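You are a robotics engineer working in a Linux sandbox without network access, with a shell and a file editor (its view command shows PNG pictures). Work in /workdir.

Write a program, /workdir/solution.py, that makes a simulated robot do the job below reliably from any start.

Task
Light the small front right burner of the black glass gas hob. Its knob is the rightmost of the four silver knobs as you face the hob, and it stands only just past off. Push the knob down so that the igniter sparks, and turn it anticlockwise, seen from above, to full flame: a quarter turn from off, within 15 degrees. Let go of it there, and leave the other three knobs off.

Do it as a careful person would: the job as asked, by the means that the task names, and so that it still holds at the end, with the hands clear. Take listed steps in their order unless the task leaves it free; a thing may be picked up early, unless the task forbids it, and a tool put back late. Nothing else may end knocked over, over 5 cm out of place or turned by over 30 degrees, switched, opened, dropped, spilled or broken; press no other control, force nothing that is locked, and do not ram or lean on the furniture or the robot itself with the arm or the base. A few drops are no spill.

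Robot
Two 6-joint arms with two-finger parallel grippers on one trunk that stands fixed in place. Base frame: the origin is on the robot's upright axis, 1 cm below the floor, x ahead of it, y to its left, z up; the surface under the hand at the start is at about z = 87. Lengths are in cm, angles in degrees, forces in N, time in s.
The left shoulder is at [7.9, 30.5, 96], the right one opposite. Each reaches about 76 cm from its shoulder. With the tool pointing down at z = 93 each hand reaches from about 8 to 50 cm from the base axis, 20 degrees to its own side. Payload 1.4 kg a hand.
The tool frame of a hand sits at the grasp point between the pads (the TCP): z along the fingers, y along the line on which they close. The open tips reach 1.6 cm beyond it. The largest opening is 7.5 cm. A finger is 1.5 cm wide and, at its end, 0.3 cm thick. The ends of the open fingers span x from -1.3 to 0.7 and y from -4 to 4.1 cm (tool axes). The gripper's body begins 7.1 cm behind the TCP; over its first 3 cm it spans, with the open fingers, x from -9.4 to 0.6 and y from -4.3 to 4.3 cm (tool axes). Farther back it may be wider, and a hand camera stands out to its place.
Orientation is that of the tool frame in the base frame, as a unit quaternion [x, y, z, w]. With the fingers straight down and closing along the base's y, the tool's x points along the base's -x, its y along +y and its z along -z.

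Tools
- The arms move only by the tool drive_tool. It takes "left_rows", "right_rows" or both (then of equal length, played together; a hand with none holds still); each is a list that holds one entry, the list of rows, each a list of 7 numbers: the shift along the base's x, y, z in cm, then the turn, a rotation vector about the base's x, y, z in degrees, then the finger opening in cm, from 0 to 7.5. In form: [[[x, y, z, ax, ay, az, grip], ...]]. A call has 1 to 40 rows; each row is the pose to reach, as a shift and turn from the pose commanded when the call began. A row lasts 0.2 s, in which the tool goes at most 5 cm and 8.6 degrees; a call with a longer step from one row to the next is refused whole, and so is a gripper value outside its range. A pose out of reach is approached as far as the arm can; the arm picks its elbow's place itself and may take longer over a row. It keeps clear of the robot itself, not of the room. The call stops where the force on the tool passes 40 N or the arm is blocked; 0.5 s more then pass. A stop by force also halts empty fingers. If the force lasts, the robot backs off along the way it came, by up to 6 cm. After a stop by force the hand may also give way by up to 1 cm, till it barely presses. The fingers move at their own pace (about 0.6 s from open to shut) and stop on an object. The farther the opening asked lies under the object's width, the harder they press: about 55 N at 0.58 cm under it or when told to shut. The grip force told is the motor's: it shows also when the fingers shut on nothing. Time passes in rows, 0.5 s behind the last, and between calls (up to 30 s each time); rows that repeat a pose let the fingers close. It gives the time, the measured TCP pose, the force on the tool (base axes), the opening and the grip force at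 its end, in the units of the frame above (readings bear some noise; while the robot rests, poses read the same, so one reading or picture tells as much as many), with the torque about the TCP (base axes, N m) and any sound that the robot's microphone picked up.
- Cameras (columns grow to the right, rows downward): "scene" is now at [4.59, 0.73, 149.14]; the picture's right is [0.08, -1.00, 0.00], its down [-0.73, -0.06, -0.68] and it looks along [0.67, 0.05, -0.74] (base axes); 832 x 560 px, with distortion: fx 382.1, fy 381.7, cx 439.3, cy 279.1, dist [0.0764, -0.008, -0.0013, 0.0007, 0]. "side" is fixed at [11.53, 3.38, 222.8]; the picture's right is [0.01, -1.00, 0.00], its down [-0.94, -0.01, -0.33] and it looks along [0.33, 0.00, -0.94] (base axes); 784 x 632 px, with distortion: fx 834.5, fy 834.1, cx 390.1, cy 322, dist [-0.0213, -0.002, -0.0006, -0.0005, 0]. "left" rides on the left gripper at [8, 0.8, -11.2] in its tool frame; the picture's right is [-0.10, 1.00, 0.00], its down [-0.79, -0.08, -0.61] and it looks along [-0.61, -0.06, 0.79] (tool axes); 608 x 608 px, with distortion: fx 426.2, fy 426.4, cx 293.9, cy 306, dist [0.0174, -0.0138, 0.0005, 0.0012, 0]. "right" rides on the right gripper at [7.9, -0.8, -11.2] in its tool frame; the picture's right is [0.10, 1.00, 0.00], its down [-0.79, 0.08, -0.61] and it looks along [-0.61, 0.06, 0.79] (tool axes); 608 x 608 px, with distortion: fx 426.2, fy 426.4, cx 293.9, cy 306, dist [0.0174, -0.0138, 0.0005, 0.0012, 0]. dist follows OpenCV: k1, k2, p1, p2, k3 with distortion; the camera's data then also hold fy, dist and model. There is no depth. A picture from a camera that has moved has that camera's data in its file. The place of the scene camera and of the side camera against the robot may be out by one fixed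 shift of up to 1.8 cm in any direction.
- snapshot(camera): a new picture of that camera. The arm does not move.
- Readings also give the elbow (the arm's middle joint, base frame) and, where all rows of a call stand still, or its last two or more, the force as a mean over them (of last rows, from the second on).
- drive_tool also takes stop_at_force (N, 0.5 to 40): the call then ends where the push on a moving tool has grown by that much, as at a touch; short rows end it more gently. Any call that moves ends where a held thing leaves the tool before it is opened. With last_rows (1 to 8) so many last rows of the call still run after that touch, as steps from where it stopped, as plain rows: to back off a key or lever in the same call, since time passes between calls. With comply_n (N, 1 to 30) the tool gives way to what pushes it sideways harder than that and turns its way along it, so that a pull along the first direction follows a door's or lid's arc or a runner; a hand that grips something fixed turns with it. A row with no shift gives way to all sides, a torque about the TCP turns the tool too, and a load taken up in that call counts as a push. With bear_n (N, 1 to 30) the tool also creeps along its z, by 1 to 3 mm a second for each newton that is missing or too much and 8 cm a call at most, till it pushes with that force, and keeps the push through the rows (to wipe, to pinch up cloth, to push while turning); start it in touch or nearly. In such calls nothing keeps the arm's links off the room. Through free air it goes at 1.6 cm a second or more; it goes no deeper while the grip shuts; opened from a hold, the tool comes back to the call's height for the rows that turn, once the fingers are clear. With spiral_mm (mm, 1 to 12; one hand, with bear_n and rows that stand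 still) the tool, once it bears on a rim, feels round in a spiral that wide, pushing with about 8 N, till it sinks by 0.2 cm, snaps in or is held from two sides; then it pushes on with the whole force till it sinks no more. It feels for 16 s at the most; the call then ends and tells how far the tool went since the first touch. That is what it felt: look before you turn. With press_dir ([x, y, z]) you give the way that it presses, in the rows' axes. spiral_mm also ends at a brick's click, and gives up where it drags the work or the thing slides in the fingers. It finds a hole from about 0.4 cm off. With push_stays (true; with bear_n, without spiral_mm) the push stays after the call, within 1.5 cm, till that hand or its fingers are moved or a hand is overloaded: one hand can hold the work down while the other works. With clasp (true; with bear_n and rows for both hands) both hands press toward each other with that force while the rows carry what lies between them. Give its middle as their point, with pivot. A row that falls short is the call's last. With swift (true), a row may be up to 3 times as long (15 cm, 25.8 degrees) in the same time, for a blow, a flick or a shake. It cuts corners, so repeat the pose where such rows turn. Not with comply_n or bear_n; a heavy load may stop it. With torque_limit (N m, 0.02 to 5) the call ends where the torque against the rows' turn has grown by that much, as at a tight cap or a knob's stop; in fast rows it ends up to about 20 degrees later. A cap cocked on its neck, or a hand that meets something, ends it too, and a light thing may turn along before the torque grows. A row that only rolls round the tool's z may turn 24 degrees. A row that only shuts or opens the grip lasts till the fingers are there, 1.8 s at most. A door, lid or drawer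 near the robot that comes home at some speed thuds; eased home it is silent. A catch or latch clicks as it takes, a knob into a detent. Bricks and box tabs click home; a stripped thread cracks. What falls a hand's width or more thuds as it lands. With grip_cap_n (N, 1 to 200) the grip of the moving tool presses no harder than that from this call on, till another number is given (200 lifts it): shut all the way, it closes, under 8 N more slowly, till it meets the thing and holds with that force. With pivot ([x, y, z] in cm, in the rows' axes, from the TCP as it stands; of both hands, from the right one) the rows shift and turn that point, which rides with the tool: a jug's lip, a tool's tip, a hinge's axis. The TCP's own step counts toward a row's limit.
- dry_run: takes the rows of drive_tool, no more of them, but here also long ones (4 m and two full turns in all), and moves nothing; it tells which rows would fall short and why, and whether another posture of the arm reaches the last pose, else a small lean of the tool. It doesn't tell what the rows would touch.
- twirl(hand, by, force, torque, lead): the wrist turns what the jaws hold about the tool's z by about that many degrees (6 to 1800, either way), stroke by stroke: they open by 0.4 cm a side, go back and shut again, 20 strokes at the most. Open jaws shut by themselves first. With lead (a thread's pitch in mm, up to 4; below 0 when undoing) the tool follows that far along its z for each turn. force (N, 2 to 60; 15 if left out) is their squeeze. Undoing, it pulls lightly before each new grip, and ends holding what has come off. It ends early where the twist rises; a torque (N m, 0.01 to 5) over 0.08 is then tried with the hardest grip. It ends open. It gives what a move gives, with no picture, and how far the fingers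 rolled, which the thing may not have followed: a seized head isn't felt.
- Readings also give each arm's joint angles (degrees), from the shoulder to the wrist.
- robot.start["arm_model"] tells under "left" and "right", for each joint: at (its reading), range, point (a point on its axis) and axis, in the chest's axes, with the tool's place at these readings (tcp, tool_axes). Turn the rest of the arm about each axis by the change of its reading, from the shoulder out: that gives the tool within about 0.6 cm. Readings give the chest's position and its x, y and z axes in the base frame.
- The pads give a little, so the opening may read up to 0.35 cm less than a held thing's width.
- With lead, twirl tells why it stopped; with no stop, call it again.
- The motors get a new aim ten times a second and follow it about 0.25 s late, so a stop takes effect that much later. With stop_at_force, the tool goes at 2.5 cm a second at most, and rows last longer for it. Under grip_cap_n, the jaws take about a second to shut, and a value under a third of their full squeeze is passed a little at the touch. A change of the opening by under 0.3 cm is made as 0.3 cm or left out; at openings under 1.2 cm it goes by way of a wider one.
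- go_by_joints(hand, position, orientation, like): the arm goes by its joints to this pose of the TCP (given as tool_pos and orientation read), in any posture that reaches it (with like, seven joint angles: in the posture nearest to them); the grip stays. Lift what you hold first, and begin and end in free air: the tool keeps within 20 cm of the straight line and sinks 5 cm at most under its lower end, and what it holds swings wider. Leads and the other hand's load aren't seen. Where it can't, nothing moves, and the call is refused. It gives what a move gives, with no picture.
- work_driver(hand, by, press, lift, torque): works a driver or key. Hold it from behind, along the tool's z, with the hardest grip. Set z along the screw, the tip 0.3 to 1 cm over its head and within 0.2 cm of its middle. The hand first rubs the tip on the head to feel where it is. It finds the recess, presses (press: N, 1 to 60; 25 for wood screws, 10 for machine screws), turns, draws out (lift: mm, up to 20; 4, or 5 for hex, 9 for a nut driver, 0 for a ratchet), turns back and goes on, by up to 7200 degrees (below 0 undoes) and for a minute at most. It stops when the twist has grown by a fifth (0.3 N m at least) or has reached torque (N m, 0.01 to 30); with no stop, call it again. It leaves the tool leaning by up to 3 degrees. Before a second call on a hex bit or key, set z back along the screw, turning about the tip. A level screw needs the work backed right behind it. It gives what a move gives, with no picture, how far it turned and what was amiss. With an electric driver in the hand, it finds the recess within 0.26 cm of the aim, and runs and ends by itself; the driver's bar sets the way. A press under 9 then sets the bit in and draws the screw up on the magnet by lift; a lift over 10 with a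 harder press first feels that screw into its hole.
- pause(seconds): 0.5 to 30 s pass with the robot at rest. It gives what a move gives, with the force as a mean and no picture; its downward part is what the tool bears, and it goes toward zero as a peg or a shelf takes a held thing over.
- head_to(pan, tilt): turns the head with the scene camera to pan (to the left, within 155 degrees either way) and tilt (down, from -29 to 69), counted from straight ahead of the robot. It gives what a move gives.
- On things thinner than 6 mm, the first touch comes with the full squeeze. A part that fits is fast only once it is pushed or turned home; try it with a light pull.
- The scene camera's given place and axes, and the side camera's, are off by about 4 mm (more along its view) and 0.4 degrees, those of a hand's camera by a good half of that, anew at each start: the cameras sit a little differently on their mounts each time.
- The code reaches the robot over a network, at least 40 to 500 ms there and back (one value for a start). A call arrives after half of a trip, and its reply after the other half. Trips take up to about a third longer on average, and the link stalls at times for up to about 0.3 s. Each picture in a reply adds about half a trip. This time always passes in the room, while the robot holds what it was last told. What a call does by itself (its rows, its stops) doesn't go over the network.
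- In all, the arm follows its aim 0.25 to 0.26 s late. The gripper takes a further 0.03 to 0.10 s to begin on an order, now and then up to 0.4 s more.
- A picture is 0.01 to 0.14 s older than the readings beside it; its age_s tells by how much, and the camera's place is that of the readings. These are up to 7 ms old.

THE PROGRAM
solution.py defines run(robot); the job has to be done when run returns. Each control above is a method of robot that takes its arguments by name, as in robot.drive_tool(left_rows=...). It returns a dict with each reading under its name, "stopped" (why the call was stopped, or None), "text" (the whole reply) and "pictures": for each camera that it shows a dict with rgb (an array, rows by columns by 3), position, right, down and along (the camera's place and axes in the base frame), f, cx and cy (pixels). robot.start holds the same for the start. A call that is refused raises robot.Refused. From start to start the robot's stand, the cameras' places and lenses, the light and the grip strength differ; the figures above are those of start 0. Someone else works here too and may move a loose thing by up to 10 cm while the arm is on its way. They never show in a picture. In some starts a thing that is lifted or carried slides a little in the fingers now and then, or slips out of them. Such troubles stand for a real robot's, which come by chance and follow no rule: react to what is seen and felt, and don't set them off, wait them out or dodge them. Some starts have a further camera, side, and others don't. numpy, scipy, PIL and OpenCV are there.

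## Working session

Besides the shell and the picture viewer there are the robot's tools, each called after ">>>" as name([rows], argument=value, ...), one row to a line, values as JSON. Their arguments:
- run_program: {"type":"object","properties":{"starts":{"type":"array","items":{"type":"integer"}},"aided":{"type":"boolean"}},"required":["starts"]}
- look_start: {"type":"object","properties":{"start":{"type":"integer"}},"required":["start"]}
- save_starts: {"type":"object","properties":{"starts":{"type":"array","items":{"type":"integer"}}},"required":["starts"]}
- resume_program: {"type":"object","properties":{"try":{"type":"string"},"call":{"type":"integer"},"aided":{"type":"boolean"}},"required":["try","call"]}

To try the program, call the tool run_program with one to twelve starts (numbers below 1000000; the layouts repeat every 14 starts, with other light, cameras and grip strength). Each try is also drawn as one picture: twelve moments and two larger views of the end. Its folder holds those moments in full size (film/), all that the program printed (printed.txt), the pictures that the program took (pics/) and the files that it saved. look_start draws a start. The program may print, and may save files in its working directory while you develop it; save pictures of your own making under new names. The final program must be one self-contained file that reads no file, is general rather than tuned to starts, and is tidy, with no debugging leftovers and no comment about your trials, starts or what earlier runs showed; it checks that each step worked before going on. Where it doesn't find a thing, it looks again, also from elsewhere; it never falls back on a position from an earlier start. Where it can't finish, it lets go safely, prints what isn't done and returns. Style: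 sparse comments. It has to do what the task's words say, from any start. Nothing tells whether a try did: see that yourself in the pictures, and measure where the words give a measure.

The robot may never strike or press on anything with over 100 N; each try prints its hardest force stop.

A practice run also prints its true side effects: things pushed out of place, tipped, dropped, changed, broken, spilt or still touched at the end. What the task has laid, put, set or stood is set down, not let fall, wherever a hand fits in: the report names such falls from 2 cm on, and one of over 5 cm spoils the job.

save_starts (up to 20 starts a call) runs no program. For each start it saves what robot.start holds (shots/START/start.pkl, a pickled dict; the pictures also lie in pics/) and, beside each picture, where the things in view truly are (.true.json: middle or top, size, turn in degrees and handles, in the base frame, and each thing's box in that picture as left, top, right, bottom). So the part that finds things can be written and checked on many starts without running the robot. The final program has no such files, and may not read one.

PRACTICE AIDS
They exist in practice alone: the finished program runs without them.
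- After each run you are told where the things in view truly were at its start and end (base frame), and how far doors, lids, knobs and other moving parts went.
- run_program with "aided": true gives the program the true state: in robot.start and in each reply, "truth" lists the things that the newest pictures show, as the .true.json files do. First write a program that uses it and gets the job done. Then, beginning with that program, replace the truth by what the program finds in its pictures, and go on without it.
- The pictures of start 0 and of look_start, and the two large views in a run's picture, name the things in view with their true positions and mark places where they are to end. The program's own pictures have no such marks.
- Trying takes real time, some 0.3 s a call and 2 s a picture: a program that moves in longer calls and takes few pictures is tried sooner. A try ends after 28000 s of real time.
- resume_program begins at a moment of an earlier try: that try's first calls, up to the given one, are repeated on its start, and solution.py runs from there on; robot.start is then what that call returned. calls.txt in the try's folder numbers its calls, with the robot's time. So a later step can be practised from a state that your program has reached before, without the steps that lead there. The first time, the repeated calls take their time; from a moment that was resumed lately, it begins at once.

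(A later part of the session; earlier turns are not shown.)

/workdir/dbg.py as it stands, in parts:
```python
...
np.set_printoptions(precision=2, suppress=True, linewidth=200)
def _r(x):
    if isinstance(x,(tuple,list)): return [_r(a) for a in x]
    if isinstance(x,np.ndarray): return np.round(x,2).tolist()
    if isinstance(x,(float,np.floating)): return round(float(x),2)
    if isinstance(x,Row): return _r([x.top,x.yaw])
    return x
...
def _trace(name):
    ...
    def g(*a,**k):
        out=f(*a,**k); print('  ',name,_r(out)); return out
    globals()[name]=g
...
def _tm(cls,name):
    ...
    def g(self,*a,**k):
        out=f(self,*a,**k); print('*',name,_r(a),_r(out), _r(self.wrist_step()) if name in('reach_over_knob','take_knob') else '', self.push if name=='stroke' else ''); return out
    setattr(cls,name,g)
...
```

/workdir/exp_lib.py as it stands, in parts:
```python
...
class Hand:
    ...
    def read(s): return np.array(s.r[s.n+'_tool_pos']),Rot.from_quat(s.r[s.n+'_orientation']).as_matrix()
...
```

View /workdir/runs/006_start0/film.png

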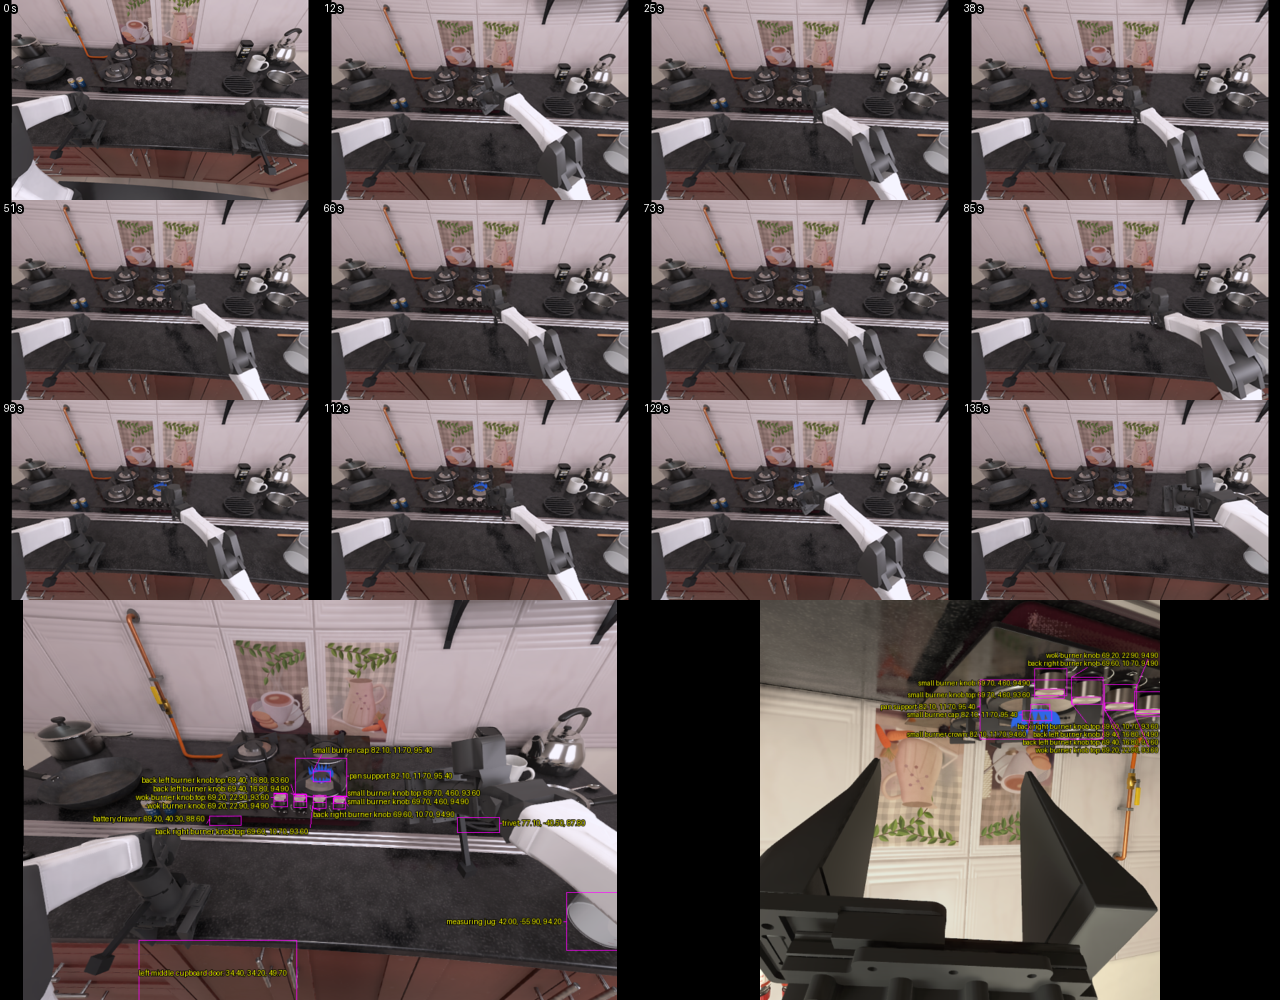

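```bash
cd /workdir && cut -c1-260 runs/006_start0/printed.txt
```

```text
   find_row [[69.25, 5.77, 96.85], 1.64]
   plan_stroke [15.48, 19.0]
   plan_stroke [-10.36, 21.0]
       r 6.4 [ 51.5  -15.46 108.9 ] [17.6 35.7  0. ] q [17.8  8.6 85.2 31.8 90.1  0.1] lag [ 0.1 -0.  -0.5  1.1  0.1  0.1] F [-4.3 -1.6 -3.1] g 7.52 [('small', 12.0), ('small top', -0.0)] 
       r 12.4 [ 62.98   4.85 105.11] [  34.8   39.7 -105.3] q [  35.1   55.4   28.3   45.9   90.1 -105. ] lag [-0.3 -1.4  2.3 -1.6 -0.  -0. ] F [-5.5 -4.3 -3.3] g 7.52 [('small', 12.0), ('small top', -0.0)] 
       r 18.1 [ 51.81 -15.32 108.39] [17.9 35.6 -0.3] q [17.8  9.1 85.7 30.7 89.9 -0.3] lag [ 0.1  0.5 -0.   0.  -0.1 -0.3] F [ 0.6  0.1 -1.5] g 7.52 [('small', 12.0), ('small top', -0.0)] 
* read_knobs [] [[12.77, 2.29, 0.76, 2.23], [-0.65, 1.2, 0.89, 2.0, 0.86, -0.65]]  
   plan_stroke [16.11, 19.5]
       r 20.8 [ 64.5    2.09 100.76] [16.8 12.2  1.9] q [ 32.1  42.6  73.2 -13.3 104.9   5.1] lag [-0.  -0.4  0.2  0.5 -0.2 -0.4] F [-5.3 -3.3  0.6] g 5.6 [('small', 12.0), ('small top', -0.0)] 
   mount_shift [0.1, -0.09, 0.25]
   match_side [[-1.06, 1.17, 1.31, 2.37, -0.98, 0.75], 0.62]
   plan_stroke [16.11, 17.5]
       r 24.9 [69.86  4.71 98.53] [15.8 10.9  0.8] q [ 31.9  61.5  44.9  -5.1 105.8   3.9] lag [ 0.1 -0.7  0.6 -0.5 -0.3  0.3] F [-7.1 -4.6 -1. ] g 5.6 [('small', 12.0), ('small top', -0.0)] 
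   match_side [[-1.45, 1.43, 1.26, 2.4, -1.45, 0.86], 0.57]
   plan_stroke [16.11, 16.5]
       r 28.5 [71.65  5.27 97.75] [15.4 10.7  0.6] q [ 31.5  72.   26.3   2.9 105.9   3.7] lag [ 0.1 -0.1  0.3 -0.4  0.1  0.3] F [-6.8 -4.   0.6] g 5.6 [('small', 12.0), ('small top', -0.0)] 
   match_side [[-1.04, 1.53, 0.92, 2.39, -0.81, 0.59], 0.47]
* reach_over_knob [26.74] True [[0.0, 0.0, 0.0, 6.9, 1.03, 0.0], -0.43, 1.92] 
       r 31.5 [71.7   5.1  98.11] [14.7 10.3  0.5] q [ 31.5  72.   25.6   3.3 106.5   3.6] lag [ 0.1 -0.1 -0.4 -0.  -0.4  0.2] F [-2.2 -1.5 -0.9] g 5.6 [('small', 12.0), ('small top', -0.0)] 
       r 33.3 [70.86  4.42 95.12] [13.9 16.6 -1.8] q [ 31.5  72.3  26.3   8.8 106.9   3.5] lag [ 0.1  0.2  0.3 -0.6 -0.2  0.1] F [-2.4 -2.  -1.1] g 5.6 [('small', 12.0), ('small top', -0.0)] 
       r 34.9 [70.84  4.43 95.26] [13.9 16.8 -1.7] q [ 31.5  72.4  25.7   9.4 106.8   3.5] lag [ 0.1  0.3 -0.3 -0.  -0.3  0.1] F [0.1 0.5 0.6] g 3.64 [('small', 12.1), ('small top', -0.0)] 
* take_knob [] True [[0.0, 0.0, 0.0, 0.22, 0.11, 0.0], -0.56, 1.82] 
       r 36.3 [70.77  4.49 95.17] [13.9 16.9 -1.8] q [ 31.6  72.6  25.2   9.9 106.8   3.5] lag [ 0.1 -0.8 -1.1 -1.3  0.3 -0.1] F [5.1 2.5 3.2] g 3.64 [('small', 12.0), ('small top', -0.0)] 
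       r 37.7 [70.78  4.44 94.96] [14.1 17.4 -1.9] q [ 31.5  73.   24.6  10.4 106.7   3.5] lag [ 0.  -1.4 -2.3 -2.5  0.6 -0.1] F [0.8 1.6 5.5] g 3.64 [('small', 12.0), ('small top', 0.1)] 
       r 39.3 [70.68  4.59 94.9 ] [14.2 17.4 -2. ] q [ 31.7  73.1  24.6  10.4 106.7   3.4] lag [ 0.2 -2.3 -2.9 -4.3  0.9 -0.3] F [-10.1  -6.8   5.6] g 3.64 [('small', 12.0), ('small top', 0.04)] ['heard: click']
       r 41.3 [70.65  4.42 94.49] [14.1 18.5 -2.1] q [ 31.5  74.5  21.6  13.2 106.6   3.7] lag [ 0.  -3.1 -7.2 -5.3  1.6 -0.2] F [-4.1 -1.4 10.4] g 3.64 [('small', 11.8), ('small top', 0.3)] ['heard: click']
       r 45.1 [70.86  4.82 94.39] [39.4 16.9 -1.2] q [25.5 71.7 29.   6.7 76.6 -5.3] lag [  0.3  -4.2  -3.3 -10.   -0.1   1.2] F [-5.5 -1.6  7.6] g 3.6 [('small', 37.1), ('small top', 0.22)] 
       r 47.8 [70.98  4.91 95.12] [40.3 15.5 -1.5] q [25.4 71.1 29.7  5.2 75.6 -5.6] lag [ 0.2  0.4  0.5 -2.3  0.4  0.7] F [-8.7 -3.1 -1.2] g 3.6 [('small', 37.7), ('small top', -0.0)] 
       r 49.4 [70.83  4.81 95.34] [40.2 16.3 -1.7] q [25.4 71.3 28.1  7.5 75.6 -5.9] lag [ 0.2  0.6 -1.1  0.   0.4  0.4] F [-4.4 -1.  -1.9] g 5.32 [('small', 37.7), ('small top', -0.0)] 
       r 51.4 [71.7   5.26 99.84] [40.1  7.9 -4. ] q [25.4 68.6 30.7 -1.1 75.4 -6.1] lag [ 0.2  0.4  1.5 -0.6  0.2  0.2] F [11.3  4.8  0.6] g 5.32 [('small', 37.7), ('small top', -0.0)] 
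       r 53.3 [ 63.89   1.2  100.74] [39.9  7.4 -4.1] q [ 25.   39.9  82.3 -24.5  75.2  -6.1] lag [ 0.3  0.9 -0.6  0.6  0.5  0.2] F [ 9.9  5.1 -0.8] g 5.32 [('small', 37.7), ('small top', -0.0)] 
* stroke [26.74] 26.27  10.3
   plan_stroke [16.24, 17.5]
       r 55.0 [ 65.22   1.16 100.88] [15.9 10.7 -0.2] q [ 31.3  42.9  73.7 -15.5 105.2   2.8] lag [-0.4 -0.7  0.6 -0.5 -0.6 -0.6] F [-5.  -3.6 -0.4] g 5.6 [('small', 37.7), ('small top', -0.0)] 
   match_side [[-1.08, 1.18, 1.35, 2.31, -0.64, 0.95], 0.63]
   plan_stroke [16.24, 17.5]
       r 58.8 [70.03  4.19 98.73] [15.5 10.6 -0.2] q [ 31.5  60.9  45.9  -5.8 105.8   2.9] lag [-0.3 -1.1  0.8 -0.3 -0.5 -0.6] F [-5.8 -4.3  0.3] g 5.6 [('small', 37.7), ('small top', -0.0)] 
   match_side [[-1.23, 1.11, 1.27, 2.35, -0.89, 0.05], 0.55]
   plan_stroke [16.24, 17.0]
       r 62.2 [71.48  5.14 98.25] [15.7 10.3 -0.1] q [ 31.5  69.8  29.9   1.  105.5   2.8] lag [-0.  -1.8  2.5 -1.3  0.4 -0.3] F [-5.5 -3.8  0.6] g 5.6 [('small', 37.7), ('small top', -0.0)] 
   match_side [[-1.01, 1.24, 1.02, 2.31, -0.73, 0.51], 0.49]
* reach_over_knob [26.48] True [[0.0, 0.0, 0.0, 7.97, -0.47, 0.0], 0.04, 2.27] 
       r 66.2 [70.56  4.88 95.99] [16.1 16.3 -1.4] q [ 31.5  70.8  27.6   8.5 104.9   3. ] lag [-0.  -0.8  0.2 -0.2  0.1 -0.1] F [ 1.2 -0.5  1.2] g 5.6 [('small', 37.7), ('small top', -0.0)] 
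       r 67.3 [70.26  4.61 94.64] [15.7 18.5 -2.1] q [ 31.5  70.8  28.8   9.6 105.    3. ] lag [-0.  -0.8  1.4 -1.2 -0.2 -0.1] F [2.4 0.3 0.4] g 5.6 [('small', 37.7), ('small top', -0.0)] 
       r 68.3 [70.47  4.6  95.17] [15.3 17.4 -2.1] q [ 31.5  70.9  28.2   9.1 105.5   2.9] lag [-0.  -0.7  0.8 -0.3 -0.2 -0.2] F [-6.1 -3.5 -0.2] g 5.6 [('small', 37.7), ('small top', -0.0)] 
       r 70.1 [70.53  4.62 95.27] [15.3 17.1 -1.9] q [ 31.5  70.7  28.7   8.4 105.6   3. ] lag [-0.  -0.9  1.3 -1.  -0.1 -0.1] F [5.8 2.9 1.9] g 3.68 [('small', 37.6), ('small top', -0.0)] 
* take_knob [] True [[0.0, 0.0, 0.0, 0.29, -0.04, 0.0], -0.23, 2.04] 
       r 73.1 [70.4   4.65 94.51] [15.4 18.2 -2.1] q [ 31.6  71.5  28.    9.4 105.4   3.1] lag [ 0.1 -4.4 -3.8 -8.   1.5 -0.3] F [-5.8 -4.8  8.8] g 3.68 [('small', 37.6), ('small top', 0.29)] ['heard: click, click']
       r 76.9 [70.64  4.64 94.45] [40.4 17.4 -1.3] q [25.3 70.7 30.5  6.7 75.7 -5.9] lag [  0.2  -4.7  -2.2 -10.3  -0.1   1.3] F [-5.4 -2.2  7.6] g 3.68 [('small', 62.6), ('small top', 0.26)] 
       r 79.5 [70.74  4.69 95.23] [40.9 15.8 -1.6] q [25.2 69.7 31.9  4.8 75.  -5.9] lag [ 0.1 -0.5  2.2 -3.1  0.8  1. ] F [ 3.7  2.2 -2.6] g 3.68 [('small', 63.1), ('small top', -0.0)] 
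       r 81.3 [70.49  4.63 94.77] [41.2 17.1 -1.7] q [25.2 69.7 31.9  6.1 74.6 -6.5] lag [ 0.1 -0.5  2.2 -1.8  0.4  0.4] F [-1.3  0.3 -1. ] g 5.28 [('small', 63.1), ('small top', -0.0)] 
       r 83.3 [ 71.54   5.21 100.29] [40.8  7.9 -4.6] q [25.2 68.  31.1 -0.8 74.4 -6.8] lag [ 0.1  0.3  1.4 -0.7  0.2  0.1] F [10.4  5.3  0.2] g 5.28 [('small', 63.1), ('small top', -0.0)] 
       r 85.3 [ 63.82   1.08 100.71] [40.9  7.8 -4.6] q [ 24.7  39.8  82.3 -24.   73.9  -6.8] lag [ 0.1  1.1 -0.7  0.4  0.2  0.2] F [7.6 4.  1. ] g 5.28 [('small', 63.1), ('small top', -0.0)] 
* stroke [26.48] 25.6  10.3
   plan_stroke [16.31, 17.5]
       r 87.0 [ 65.09   1.56 100.65] [15.9 10.8  0.1] q [ 31.7  43.3  73.5 -15.5 105.5   3.2] lag [-0.2 -0.6  0.6 -0.3 -0.3 -0.2] F [-3.1 -1.4 -1.2] g 5.56 [('small', 63.1), ('small top', -0.0)] 
   match_side [[-1.0, 1.24, 1.34, 2.33, -0.81, 1.12], 0.6]
   plan_stroke [16.31, 18.0]
       r 90.9 [70.02  4.36 98.55] [15.3 11.2  0.3] q [ 31.6  61.6  44.4  -4.4 106.1   3.5] lag [-0.2 -0.5  0.2 -0.4 -0.2 -0.3] F [-14.   -9.1  -1.3] g 5.56 [('small', 63.1), ('small top', -0.0)] 
   match_side [[-1.23, 1.16, 1.27, 2.35, -1.1, 0.69], 0.57]
   plan_stroke [16.31, 17.0]
       r 94.5 [71.4   5.33 98.27] [15.6 10.8  0.3] q [ 31.7  70.9  27.1   3.2 105.7   3.4] lag [ 0.1 -0.6  0.2 -0.2 -0.   0. ] F [-10.7  -6.   -0.4] g 5.56 [('small', 63.1), ('small top', -0.0)] 
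   match_side [[-0.99, 1.48, 0.95, 2.32, -0.65, 0.73], 0.48]
* reach_over_knob [26.35] True [[0.0, 0.0, 0.0, 8.07, 0.94, 0.0], 0.01, 2.4] 
       r 97.5 [71.58  5.19 97.84] [14.9 11.   0. ] q [ 31.7  72.2  25.3   4.  106.5   3.3] lag [ 0.1  0.7 -1.6  0.6 -0.2 -0.1] F [1.7 1.8 0.7] g 5.56 [('small', 63.1), ('small top', -0.0)] 
       r 98.5 [71.58  4.96 96.93] [14.2 11.7 -0.4] q [ 31.6  72.2  26.7   3.3 107.1   3.3] lag [-0.   0.7 -0.2 -0.1 -0.1 -0.1] F [-7.2 -3.8 -1.3] g 5.56 [('small', 63.1), ('small top', -0.0)] 
       r 99.9 [71.07  4.58 96.25] [13.8 14.7 -1.3] q [ 31.6  72.   26.    7.5 107.3   3.4] lag [-0.   0.5 -0.9  0.3 -0.   0. ] F [-2.9 -1.6  1.2] g 5.56 [('small', 63.1), ('small top', -0.0)] 
       r 101.1 [70.59  4.36 94.83] [13.5 17.6 -2.3] q [ 31.7  72.1  26.5   9.9 107.3   3.4] lag [ 0.1  0.6 -0.4 -0.2  0.3  0. ] F [ 0.5  0.4 -1.6] g 5.56 [('small', 63.1), ('small top', -0.0)] 
       r 102.1 [70.64  4.38 94.96] [13.6 17.4 -2.1] q [ 31.7  72.   26.5   9.6 107.3   3.5] lag [ 0.1  0.5 -0.4  0.4  0.2  0.1] F [3.1 1.4 0. ] g 5.56 [('small', 63.1), ('small top', -0.0)] 
       r 103.1 [70.65  4.42 95.04] [13.5 17.1 -2.1] q [ 31.7  72.1  26.5   9.4 107.3   3.4] lag [ 0.1  0.6 -0.4  0.7  0.2  0. ] F [-3.6 -1.8  0. ] g 5.56 [('small', 63.1), ('small top', -0.0)] 
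       r 105.2 [70.74  4.47 95.87] [13.5 16.5 -1.8] q [ 31.7  72.4  24.6  10.3 107.3   3.4] lag [ 0.1  0.9 -2.3  1.6  0.2  0. ] F [-5.3 -4.6 -0.5] g 3.6 [('small', 63.1), ('small top', -0.0)] 
* take_knob [] True [[0.0, 0.0, 0.0, 1.73, -0.21, 0.0], -0.2, 2.27] 
       r 108.4 [70.73  4.59 94.97] [14.2 16.6 -1.9] q [ 31.6  71.8  27.6   7.9 106.6   3.2] lag [ -0.1  -5.8  -0.1 -11.5   1.1  -0.6] F [2.5 2.  8.8] g 3.6 [('small', 63.5), ('small top', 0.3)] ['heard: click, click']
       r 112.2 [70.89  4.8  94.87] [39.  16.3 -1. ] q [25.6 70.6 30.6  5.4 77.1 -4.8] lag [  0.3  -4.5  -2.3 -11.3  -0.2   1.6] F [1.3 1.  7.5] g 3.6 [('small', 88.2), ('small top', 0.3)] 
       r 114.8 [70.86  4.86 95.82] [39.9 15.9 -1.3] q [25.5 71.1 27.8  7.5 76.1 -5.4] lag [ 0.2  1.3 -2.   0.1  0.2  0.8] F [12.1  5.9 -0.2] g 3.6 [('small', 89.2), ('small top', -0.0)] 
       r 116.4 [70.7   4.82 95.81] [40.1 16.6 -1.6] q [25.5 71.  27.4  8.7 76.1 -5.8] lag [ 0.2  1.2 -2.4  1.3  0.2  0.4] F [7.3 3.9 0.4] g 5.32 [('small', 90.1), ('small top', -0.0)] 
       r 118.4 [ 71.77   5.15 100.69] [39.3  7.5 -4.2] q [25.4 68.1 30.3 -0.8 76.1 -6.1] lag [ 0.1  0.8  0.5 -0.2  0.2  0.1] F [12.2  5.9  0. ] g 5.32 [('small', 90.1), ('small top', -0.0)] 
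       r 120.4 [ 63.97   0.99 101.21] [39.3  7.1 -4.3] q [ 24.9  39.4  82.4 -24.5  75.7  -6. ] lag [ 0.1  1.  -0.6  0.3  0.3  0.2] F [ 9.7  4.9 -1.2] g 5.32 [('small', 90.1), ('small top', -0.0)] 
* stroke [26.35] 26.1  10.3
       r 123.0 [ 51.9  -15.29 108.62] [18.  35.3 -0.2] q [17.7  9.2 85.3 30.7 89.7 -0.3] lag [ 0.   0.6 -0.4  0.  -0.3 -0.3] F [ 0.6 -0.3 -1.9] g 5.32 [('small', 90.1), ('small top', -0.0)] 
       r 129.0 [ 62.9    4.84 105.15] [  35.3   39.9 -104.9] q [  35.1   55.4   28.2   46.3   89.8 -105.1] lag [-0.3 -1.4  2.2 -1.2 -0.3 -0.1] F [-5.3 -4.1 -1.8] g 7.52 [('small', 90.1), ('small top', -0.0)] 
       r 134.8 [ 51.88 -15.34 108.29] [17.6 35.8 -0.5] q [17.8  9.4 85.5 31.  90.1 -0.4] lag [ 0.1  0.8 -0.2  0.3  0.1 -0.4] F [ 0.9  0.  -1.4] g 7.52 [('small', 90.1), ('small top', -0.0)] 
* read_knobs [] [[87.77, 2.23, 2.29, 2.23], [-0.66, 1.23, 0.88, 1.96, 0.87, -0.63]]  
   flame_seen True
The burner is lit and its knob stands at 88 degrees.
```

```bash
cd /workdir && python3 - <<'E'
s=open('dbg.py').read()
s=s.replace("def _r(x):","def _p(*a):\n    with open('log.txt','a') as f: print(*a,file=f)\ndef _r(x):",1)
s=s.replace("print('  '","_p('  '").replace("print('*'","_p('*'").replace("print('      '","_p('      '")
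open('dbg.py','w').write(s)
E
grep -n "print" dbg.py; cat main.py dbg.py > solution.py
```

```text
4:np.set_printoptions(precision=2, suppress=True, linewidth=200)
6:    with open('log.txt','a') as f: print(*a,file=f)
```

>>> run_program(starts=[1,2,3,4,5,7], aided=true)

```text
start 1: the program ran to its end; ended at 149 s after 74 calls; force stops 0; side effects: none; picture: runs/007_start1/film.png
truly, at the start (base frame, cm): small burner knob middle [72.4, 6.6, 94.8], turned to 12.0 degrees (shut 0.0, open 180.0); measuring jug middle [47.6, -55.1, 94.1], turned -86.0 degrees; left middle cupboard door middle [35.7, 34.5, 49.6], turned to 0.0 degrees (shut 0.0, open 108.0); left right cupboard door middle [40.9, -34.7, 49.6], turned to 0.0 degrees (shut 0.0, open 108.0); wok burner knob top middle [71.0, 24.8, 93.5], slid to -0.0 (shut 0.0, open 0.3); wok burner knob middle [71.0, 24.8, 94.8], turned to 0.0 degrees (shut 0.0, open 180.0); battery drawer middle [70.1, 42.3, 88.5], slid to 0.0 (shut 0.0, open 8.2); back left burner knob top middle [71.5, 18.8, 93.5], slid to -0.0 (shut 0.0, open 0.3); back left burner knob middle [71.5, 18.8, 94.8], turned to 0.0 degrees (shut 0.0, open 180.0); back right burner knob top middle [71.9, 12.7, 93.5], slid to -0.0 (shut 0.0, open 0.3); back right burner knob middle [71.9, 12.7, 94.8], turned to 0.0 degrees (shut 0.0, open 180.0)
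truly, at the end (base frame, cm): small burner knob middle [72.4, 6.6, 94.8], turned to 90.2 degrees (shut 0.0, open 180.0); wok burner knob middle [71.0, 24.8, 94.8], turned to 0.0 degrees (shut 0.0, open 180.0); back left burner knob middle [71.5, 18.8, 94.8], turned to 0.0 degrees (shut 0.0, open 180.0); wok burner knob top middle [71.0, 24.8, 93.5], slid to -0.0 (shut 0.0, open 0.3); back left burner knob top middle [71.5, 18.8, 93.5], slid to -0.0 (shut 0.0, open 0.3); back right burner knob middle [71.9, 12.7, 94.8], turned to 0.0 degrees (shut 0.0, open 180.0); back right burner knob top middle [71.9, 12.7, 93.5], slid to -0.0 (shut 0.0, open 0.3); small burner knob top middle [72.4, 6.6, 93.5], slid to -0.0 (shut 0.0, open 0.3); measuring jug middle [47.6, -55.1, 94.1], turned -86.0 degrees; battery drawer middle [70.1, 42.3, 88.5], slid to 0.0 (shut 0.0, open 8.2); small burner cap middle [84.5, 14.3, 95.1], turned -86.0 degrees; pan support middle [84.5, 14.3, 95.3], turned -87.0 degrees; small burner crown middle [84.5, 14.3, 94.4], turned -86.0 degrees; wok burner cap middle [78.8, 41.7, 96.3], turned -86.0 degrees; ring-shaped outer burner cap middle [78.8, 41.7, 95.8], turned -86.0 degrees; wok burner crown middle [78.8, 41.7, 95.3], turned -86.0 degrees
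truly, parts that move: small burner knob turns from 0 (shut) to 180 (open) degrees: 12 at the start, 12 to 90.2 on the way, 90.2 at the end; left middle cupboard door turns from 0 (shut) to 108 (open) degrees: 0 at the start, 0 to 0 on the way, 0 at the end; left right cupboard door turns from 0 (shut) to 108 (open) degrees: 0 at the start, 0 to 0 on the way, 0 at the end; wok burner knob top slides from 0 (shut) to 3 (open) mm: -0 at the start, -0 to -0 on the way, -0 at the end; wok burner knob turns from 0 (shut) to 180 (open) degrees: 0 at the start, 0 to 0 on the way, 0 at the end; battery drawer slides from 0 (shut) to 82 (open) mm: 0 at the start, 0 to 0 on the way, 0 at the end; back left burner knob top slides from 0 (shut) to 3 (open) mm: -0 at the start, -0 to -0 on the way, -0 at the end; back left burner knob turns from 0 (shut) to 180 (open) degrees: 0 at the start, 0 to 0 on the way, 0 at the end
The burner is lit and its knob stands at 88 degrees.

start 2: the program ran to its end; ended at 130 s after 72 calls; force stops 0; side effects: none; picture: runs/007_start2/film.png
truly, at the start (base frame, cm): small burner knob middle [71.0, -0.5, 94.5], turned to 12.0 degrees (shut 0.0, open 180.0); measuring jug middle [48.6, -63.2, 93.9], turned -83.0 degrees; battery drawer middle [67.3, 35.1, 88.3], slid to 0.0 (shut 0.0, open 8.2); left middle cupboard door middle [33.3, 25.9, 49.4], turned to 0.0 degrees (shut 0.0, open 108.0); wok burner knob top middle [68.9, 17.7, 93.3], slid to -0.0 (shut 0.0, open 0.3); wok burner knob middle [68.9, 17.7, 94.5], turned to 0.0 degrees (shut 0.0, open 180.0); back left burner knob top middle [69.6, 11.6, 93.3], slid to -0.0 (shut 0.0, open 0.3); back left burner knob middle [69.6, 11.6, 94.5], turned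 to 0.0 degrees (shut 0.0, open 180.0); left right cupboard door middle [41.1, -43.0, 49.4], turned to 0.0 degrees (shut 0.0, open 108.0); back right burner knob top middle [70.3, 5.6, 93.3], slid to -0.0 (shut 0.0, open 0.3)
truly, at the end (base frame, cm): small burner knob middle [71.0, -0.5, 94.5], turned to 89.5 degrees (shut 0.0, open 180.0); small burner knob top middle [71.0, -0.5, 93.3], slid to -0.0 (shut 0.0, open 0.3); back right burner knob middle [70.3, 5.6, 94.5], turned to 0.0 degrees (shut 0.0, open 180.0); back right burner knob top middle [70.3, 5.6, 93.3], slid to -0.0 (shut 0.0, open 0.3); back left burner knob middle [69.6, 11.6, 94.5], turned to 0.0 degrees (shut 0.0, open 180.0); back left burner knob top middle [69.6, 11.6, 93.3], slid to -0.0 (shut 0.0, open 0.3); battery drawer middle [67.3, 35.1, 88.3], slid to 0.0 (shut 0.0, open 8.2); left middle cupboard door middle [33.3, 25.9, 49.4], turned to 0.0 degrees (shut 0.0, open 108.0); wok burner knob top middle [68.9, 17.7, 93.3], slid to -0.0 (shut 0.0, open 0.3); wok burner knob middle [68.9, 17.7, 94.5], turned to 0.0 degrees (shut 0.0, open 180.0); small burner cap middle [82.7, 7.7, 95.0], turned -83.0 degrees; pan support middle [82.7, 7.7, 95.0], turned -85.0 degrees; small burner crown middle [82.7, 7.7, 94.3], turned -83.0 degrees
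truly, parts that move: small burner knob turns from 0 (shut) to 180 (open) degrees: 12 at the start, 12 to 89.5 on the way, 89.5 at the end; battery drawer slides from 0 (shut) to 82 (open) mm: 0 at the start, 0 to 0 on the way, 0 at the end; left middle cupboard door turns from 0 (shut) to 108 (open) degrees: 0 at the start, 0 to 0 on the way, 0 at the end; wok burner knob top slides from 0 (shut) to 3 (open) mm: -0 at the start, -0 to -0 on the way, -0 at the end; wok burner knob turns from 0 (shut) to 180 (open) degrees: 0 at the start, 0 to 0 on the way, 0 at the end; back left burner knob top slides from 0 (shut) to 3 (open) mm: -0 at the start, -0 to -0 on the way, -0 at the end; back left burner knob turns from 0 (shut) to 180 (open) degrees: 0 at the start, 0 to 0 on the way, 0 at the end; left right cupboard door turns from 0 (shut) to 108 (open) degrees: 0 at the start, 0 to 0 on the way, 0 at the end
The burner is lit and its knob stands at 88 degrees.

start 3: the program ran to its end; ended at 169 s after 88 calls; force stops 0; side effects: none; picture: runs/007_start3/film.png
truly, at the start (base frame, cm): small burner knob middle [74.8, -2.0, 94.9], turned to 12.0 degrees (shut 0.0, open 180.0); left middle cupboard door middle [36.9, 24.1, 49.7], turned to 0.0 degrees (shut 0.0, open 108.0); battery drawer middle [70.9, 33.5, 88.6], slid to 0.0 (shut 0.0, open 8.2); measuring jug middle [52.9, -64.8, 94.2], turned -83.0 degrees; left right cupboard door middle [45.3, -44.7, 49.7], turned to 0.0 degrees (shut 0.0, open 108.0); wok burner knob top middle [72.6, 16.2, 93.6], slid to -0.0 (shut 0.0, open 0.3); wok burner knob middle [72.6, 16.2, 94.9], turned to 0.0 degrees (shut 0.0, open 180.0); right middle cupboard door middle [41.1, -10.1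, 49.7], turned to 0.0 degrees (shut 0.0, open 108.0)
truly, at the end (base frame, cm): small burner knob middle [74.8, -2.0, 94.9], turned to 90.0 degrees (shut 0.0, open 180.0); small burner knob top middle [74.8, -2.0, 93.6], slid to -0.0 (shut 0.0, open 0.3); back right burner knob middle [74.1, 4.1, 94.9], turned to 0.0 degrees (shut 0.0, open 180.0); back right burner knob top middle [74.1, 4.1, 93.6], slid to -0.0 (shut 0.0, open 0.3); back left burner knob middle [73.4, 10.1, 94.9], turned to 0.0 degrees (shut 0.0, open 180.0); back left burner knob top middle [73.4, 10.1, 93.6], slid to -0.0 (shut 0.0, open 0.3); left middle cupboard door middle [36.9, 24.1, 49.7], turned to 0.0 degrees (shut 0.0, open 108.0); battery drawer middle [70.9, 33.6, 88.6], slid to 0.0 (shut 0.0, open 8.2); wok burner knob middle [72.6, 16.2, 94.9], turned to 0.0 degrees (shut 0.0, open 180.0); wok burner knob top middle [72.6, 16.2, 93.6], slid to -0.0 (shut 0.0, open 0.3); small burner cap middle [86.5, 6.3, 95.3], turned -83.0 degrees; pan support middle [86.5, 6.3, 95.4], turned -84.0 degrees; small burner crown middle [86.5, 6.3, 94.6], turned -83.0 degrees
truly, parts that move: small burner knob turns from 0 (shut) to 180 (open) degrees: 12 at the start, 12 to 90 on the way, 90 at the end; left middle cupboard door turns from 0 (shut) to 108 (open) degrees: 0 at the start, 0 to 0 on the way, 0 at the end; battery drawer slides from 0 (shut) to 82 (open) mm: 0 at the start, 0 to 0 on the way, 0 at the end; left right cupboard door turns from 0 (shut) to 108 (open) degrees: 0 at the start, 0 to 0 on the way, 0 at the end; wok burner knob top slides from 0 (shut) to 3 (open) mm: -0 at the start, -0 to -0 on the way, -0 at the end; wok burner knob turns from 0 (shut) to 180 (open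) degrees: 0 at the start, 0 to 0 on the way, 0 at the end; right middle cupboard door turns from 0 (shut) to 108 (open) degrees: 0 at the start, 0 to 0 on the way, 0 at the end; small burner knob top slides from 0 (shut) to 3 (open) mm: -0 at the start, -0 to 3 on the way, -0 at the end
The burner is lit and its knob stands at 88 degrees.

start 4: the program ran to its end; ended at 149 s after 68 calls; force stops 0; side effects: none; picture: runs/007_start4/film.png
truly, at the start (base frame, cm): small burner knob middle [70.6, 4.9, 93.3], turned to 12.0 degrees (shut 0.0, open 180.0); measuring jug middle [42.3, -55.4, 92.6], turned -89.0 degrees; wok burner knob top middle [70.2, 23.2, 92.0], slid to -0.0 (shut 0.0, open 0.3); wok burner knob middle [70.2, 23.2, 93.3], turned to 0.0 degrees (shut 0.0, open 180.0); battery drawer middle [70.3, 40.6, 87.0], slid to 0.0 (shut 0.0, open 8.2); back left burner knob top middle [70.4, 17.1, 92.0], slid to -0.0 (shut 0.0, open 0.3); back left burner knob middle [70.4, 17.1, 93.3], turned to 0.0 degrees (shut 0.0, open 180.0); back right burner knob top middle [70.5, 11.0, 92.0], slid to -0.0 (shut 0.0, open 0.3); back right burner knob middle [70.5, 11.0, 93.3], turned to 0.0 degrees (shut 0.0, open 180.0); trivet middle [77.6, -40.2, 86.3], turned -89.0 degrees; small burner knob top middle [70.6, 4.9, 92.0], slid to -0.0 (shut 0.0, open 0.3); large pan support middle [78.9, 39.6, 94.0], turned -90.0 degrees; wok burner crown middle [78.9, 39.6, 93.8], turned -89.0 degrees; ring-shaped outer burner cap middle [78.9, 39.6, 94.3], turned -89.0 degrees; left right cupboard door middle [36.8, -34.6, 48.1], turned to 0.0 degrees (shut 0.0, open 108.0); wok burner cap middle [78.9, 39.6, 94.8], turned -89.0 degrees
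truly, at the end (base frame, cm): small burner knob middle [70.6, 4.9, 93.3], turned to 90.1 degrees (shut 0.0, open 180.0); small burner knob top middle [70.6, 4.9, 92.0], slid to -0.0 (shut 0.0, open 0.3); wok burner knob top middle [70.2, 23.2, 92.0], slid to -0.0 (shut 0.0, open 0.3); wok burner knob middle [70.2, 23.2, 93.3], turned to 0.0 degrees (shut 0.0, open 180.0); battery drawer middle [70.3, 40.6, 87.0], slid to 0.0 (shut 0.0, open 8.2); back left burner knob top middle [70.4, 17.1, 92.0], slid to -0.0 (shut 0.0, open 0.3); back left burner knob middle [70.4, 17.1, 93.3], turned to 0.0 degrees (shut 0.0, open 180.0); back right burner knob middle [70.5, 11.0, 93.3], turned to 0.0 degrees (shut 0.0, open 180.0); back right burner knob top middle [70.5, 11.0, 92.0], slid to -0.0 (shut 0.0, open 0.3); trivet middle [77.6, -40.2, 86.3], turned -89.0 degrees; large pan support middle [78.9, 39.6, 94.0], turned -90.0 degrees; wok burner crown middle [78.9, 39.6, 93.8], turned -89.0 degrees; ring-shaped outer burner cap middle [78.9, 39.6, 94.3], turned -89.0 degrees; wok burner cap middle [78.9, 39.6, 94.8], turned -89.0 degrees; left middle cupboard door middle [35.5, 34.7, 48.1], turned to 0.0 degrees (shut 0.0, open 108.0); measuring jug middle [42.3, -55.4, 92.6], turned -89.0 degrees
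truly, parts that move: small burner knob turns from 0 (shut) to 180 (open) degrees: 12 at the start, 11.9 to 90.1 on the way, 90.1 at the end; wok burner knob top slides from 0 (shut) to 3 (open) mm: -0 at the start, -0 to -0 on the way, -0 at the end; wok burner knob turns from 0 (shut) to 180 (open) degrees: 0 at the start, 0 to 0 on the way, 0 at the end; battery drawer slides from 0 (shut) to 82 (open) mm: 0 at the start, 0 to 0 on the way, 0 at the end; back left burner knob top slides from 0 (shut) to 3 (open) mm: -0 at the start, -0 to -0 on the way, -0 at the end; back left burner knob turns from 0 (shut) to 180 (open) degrees: 0 at the start, 0 to 0 on the way, 0 at the end; back right burner knob top slides from 0 (shut) to 3 (open) mm: -0 at the start, -0 to -0 on the way, -0 at the end; back right burner knob turns from 0 (shut) to 180 (open) degrees: 0 at the start, 0 to 0 on the way, 0 at the end
The burner is lit and its knob stands at 89 degrees.

start 5: the program ran to its end; ended at 19 s after 7 calls; force stops 0; side effects: none; picture: runs/007_start5/film.png
truly, at the start (base frame, cm): small burner knob middle [71.9, 5.7, 93.4], turned to 12.0 degrees (shut 0.0, open 180.0); measuring jug middle [45.6, -55.4, 92.8], turned -87.0 degrees; wok burner knob top middle [71.0, 24.0, 92.1], slid to -0.0 (shut 0.0, open 0.3); wok burner knob middle [71.0, 24.0, 93.4], turned to 0.0 degrees (shut 0.0, open 180.0); battery drawer middle [70.4, 41.4, 87.1], slid to 0.0 (shut 0.0, open 8.2); back left burner knob top middle [71.3, 17.9, 92.1], slid to -0.0 (shut 0.0, open 0.3); back left burner knob middle [71.3, 17.9, 93.4], turned to 0.0 degrees (shut 0.0, open 180.0); back right burner knob top middle [71.6, 11.8, 92.1], slid to -0.0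 (shut 0.0, open 0.3); back right burner knob middle [71.6, 11.8, 93.4], turned to 0.0 degrees (shut 0.0, open 180.0); small burner knob top middle [71.9, 5.7, 92.1], slid to -0.0 (shut 0.0, open 0.3); left right cupboard door middle [39.4, -34.8, 48.2], turned to 0.0 degrees (shut 0.0, open 108.0); left middle cupboard door middle [35.9, 34.4, 48.2], turned to 0.0 degrees (shut 0.0, open 108.0); large pan support middle [79.1, 40.6, 94.1], turned -88.0 degrees; wok burner crown middle [79.1, 40.6, 93.9], turned -87.0 degrees; ring-shaped outer burner cap middle [79.1, 40.6, 94.5], turned -87.0 degrees; wok burner cap middle [79.1, 40.6, 95.0], turned -87.0 degrees
truly, at the end (base frame, cm): small burner knob middle [71.9, 5.7, 93.4], turned to 12.0 degrees (shut 0.0, open 180.0); wok burner knob top middle [71.0, 24.0, 92.1], slid to -0.0 (shut 0.0, open 0.3); wok burner knob middle [71.0, 24.0, 93.4], turned to 0.0 degrees (shut 0.0, open 180.0); small burner knob top middle [71.9, 5.7, 92.1], slid to -0.0 (shut 0.0, open 0.3); battery drawer middle [70.4, 41.4, 87.1], slid to 0.0 (shut 0.0, open 8.2); back left burner knob top middle [71.3, 17.9, 92.1], slid to -0.0 (shut 0.0, open 0.3); back left burner knob middle [71.3, 17.9, 93.4], turned to 0.0 degrees (shut 0.0, open 180.0); back right burner knob middle [71.6, 11.8, 93.4], turned to 0.0 degrees (shut 0.0, open 180.0); back right burner knob top middle [71.6, 11.8, 92.1], slid to -0.0 (shut 0.0, open 0.3); left middle cupboard door middle [35.9, 34.4, 48.2], turned to 0.0 degrees (shut 0.0, open 108.0); trivet middle [80.3, -39.2, 86.4], turned -87.0 degrees; measuring jug middle [45.6, -55.4, 92.8], turned -87.0 degrees; large pan support middle [79.1, 40.6, 94.1], turned -88.0 degrees; wok burner crown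 middle [79.1, 40.6, 93.9], turned -87.0 degrees; ring-shaped outer burner cap middle [79.1, 40.6, 94.5], turned -87.0 degrees; wok burner cap middle [79.1, 40.6, 95.0], turned -87.0 degrees
truly, parts that move: small burner knob turns from 0 (shut) to 180 (open) degrees: 12 at the start, 12 to 12 on the way, 12 at the end; wok burner knob top slides from 0 (shut) to 3 (open) mm: -0 at the start, -0 to -0 on the way, -0 at the end; wok burner knob turns from 0 (shut) to 180 (open) degrees: 0 at the start, 0 to 0 on the way, 0 at the end; battery drawer slides from 0 (shut) to 82 (open) mm: 0 at the start, 0 to 0 on the way, 0 at the end; back left burner knob top slides from 0 (shut) to 3 (open) mm: -0 at the start, -0 to -0 on the way, -0 at the end; back left burner knob turns from 0 (shut) to 180 (open) degrees: 0 at the start, 0 to 0 on the way, 0 at the end; back right burner knob top slides from 0 (shut) to 3 (open) mm: -0 at the start, -0 to -0 on the way, -0 at the end; back right burner knob turns from 0 (shut) to 180 (open) degrees: 0 at the start, 0 to 0 on the way, 0 at the end
Not done: the knob is out of reach.

start 7: the program ran to its end; ended at 138 s after 75 calls; force stops 0; side effects: none; picture: runs/007_start7/film.png
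truly, at the start (base frame, cm): small burner knob middle [69.8, -1.3, 94.7], turned to 12.0 degrees (shut 0.0, open 180.0); measuring jug middle [38.3, -59.9, 94.0], turned -92.0 degrees; wok burner knob middle [70.4, 17.0, 94.7], turned to 0.0 degrees (shut 0.0, open 180.0); cereal bowl middle [38.5, -83.9, 90.2], turned -92.0 degrees; wok burner knob top middle [70.4, 17.0, 93.4], slid to -0.0 (shut 0.0, open 0.3); wooden spoon middle [51.9, -72.4, 87.6], turned -90.0 degrees; battery drawer middle [71.4, 34.4, 88.4], slid to 0.0 (shut 0.0, open 8.2); egg middle [40.8, -84.5, 89.6], turned 104.0 degrees; back left burner knob middle [70.2, 10.9, 94.7], turned to 0.0 degrees (shut 0.0, open 180.0); back left burner knob top middle [70.2, 10.9, 93.4], slid to -0.0 (shut 0.0, open 0.3)
truly, at the end (base frame, cm): small burner knob middle [69.8, -1.3, 94.7], turned to 89.6 degrees (shut 0.0, open 180.0); small burner knob top middle [69.8, -1.3, 93.4], slid to -0.0 (shut 0.0, open 0.3); back right burner knob middle [70.0, 4.8, 94.7], turned to 0.0 degrees (shut 0.0, open 180.0); back right burner knob top middle [70.0, 4.8, 93.4], slid to -0.0 (shut 0.0, open 0.3); back left burner knob middle [70.2, 10.9, 94.7], turned to 0.0 degrees (shut 0.0, open 180.0); back left burner knob top middle [70.2, 10.9, 93.4], slid to -0.0 (shut 0.0, open 0.3); small burner cap middle [82.6, 5.1, 95.0], turned -92.0 degrees; pan support middle [82.6, 5.1, 95.2], turned -93.0 degrees; small burner crown middle [82.6, 5.1, 94.4], turned -92.0 degrees; wok burner knob middle [70.4, 17.0, 94.7], turned to 0.0 degrees (shut 0.0, open 180.0); trivet middle [74.3, -46.7, 87.7], turned -92.0 degrees; wok burner knob top middle [70.4, 17.0, 93.4], slid to -0.0 (shut 0.0, open 0.3); battery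 drawer middle [71.4, 34.4, 88.4], slid to 0.0 (shut 0.0, open 8.2)
truly, parts that move: small burner knob turns from 0 (shut) to 180 (open) degrees: 12 at the start, 12 to 89.6 on the way, 89.6 at the end; wok burner knob turns from 0 (shut) to 180 (open) degrees: 0 at the start, 0 to 0 on the way, 0 at the end; wok burner knob top slides from 0 (shut) to 3 (open) mm: -0 at the start, -0 to -0 on the way, -0 at the end; battery drawer slides from 0 (shut) to 82 (open) mm: 0 at the start, 0 to 0 on the way, 0 at the end; back left burner knob turns from 0 (shut) to 180 (open) degrees: 0 at the start, 0 to 0 on the way, 0 at the end; back left burner knob top slides from 0 (shut) to 3 (open) mm: -0 at the start, -0 to -0 on the way, -0 at the end; small burner knob top slides from 0 (shut) to 3 (open) mm: -0 at the start, -0 to 3 on the way, -0 at the end; back right burner knob turns from 0 (shut) to 180 (open) degrees: 0 at the start, 0 to 0 on the way, 0 at the end
The burner is lit and its knob stands at 88 degrees.
```

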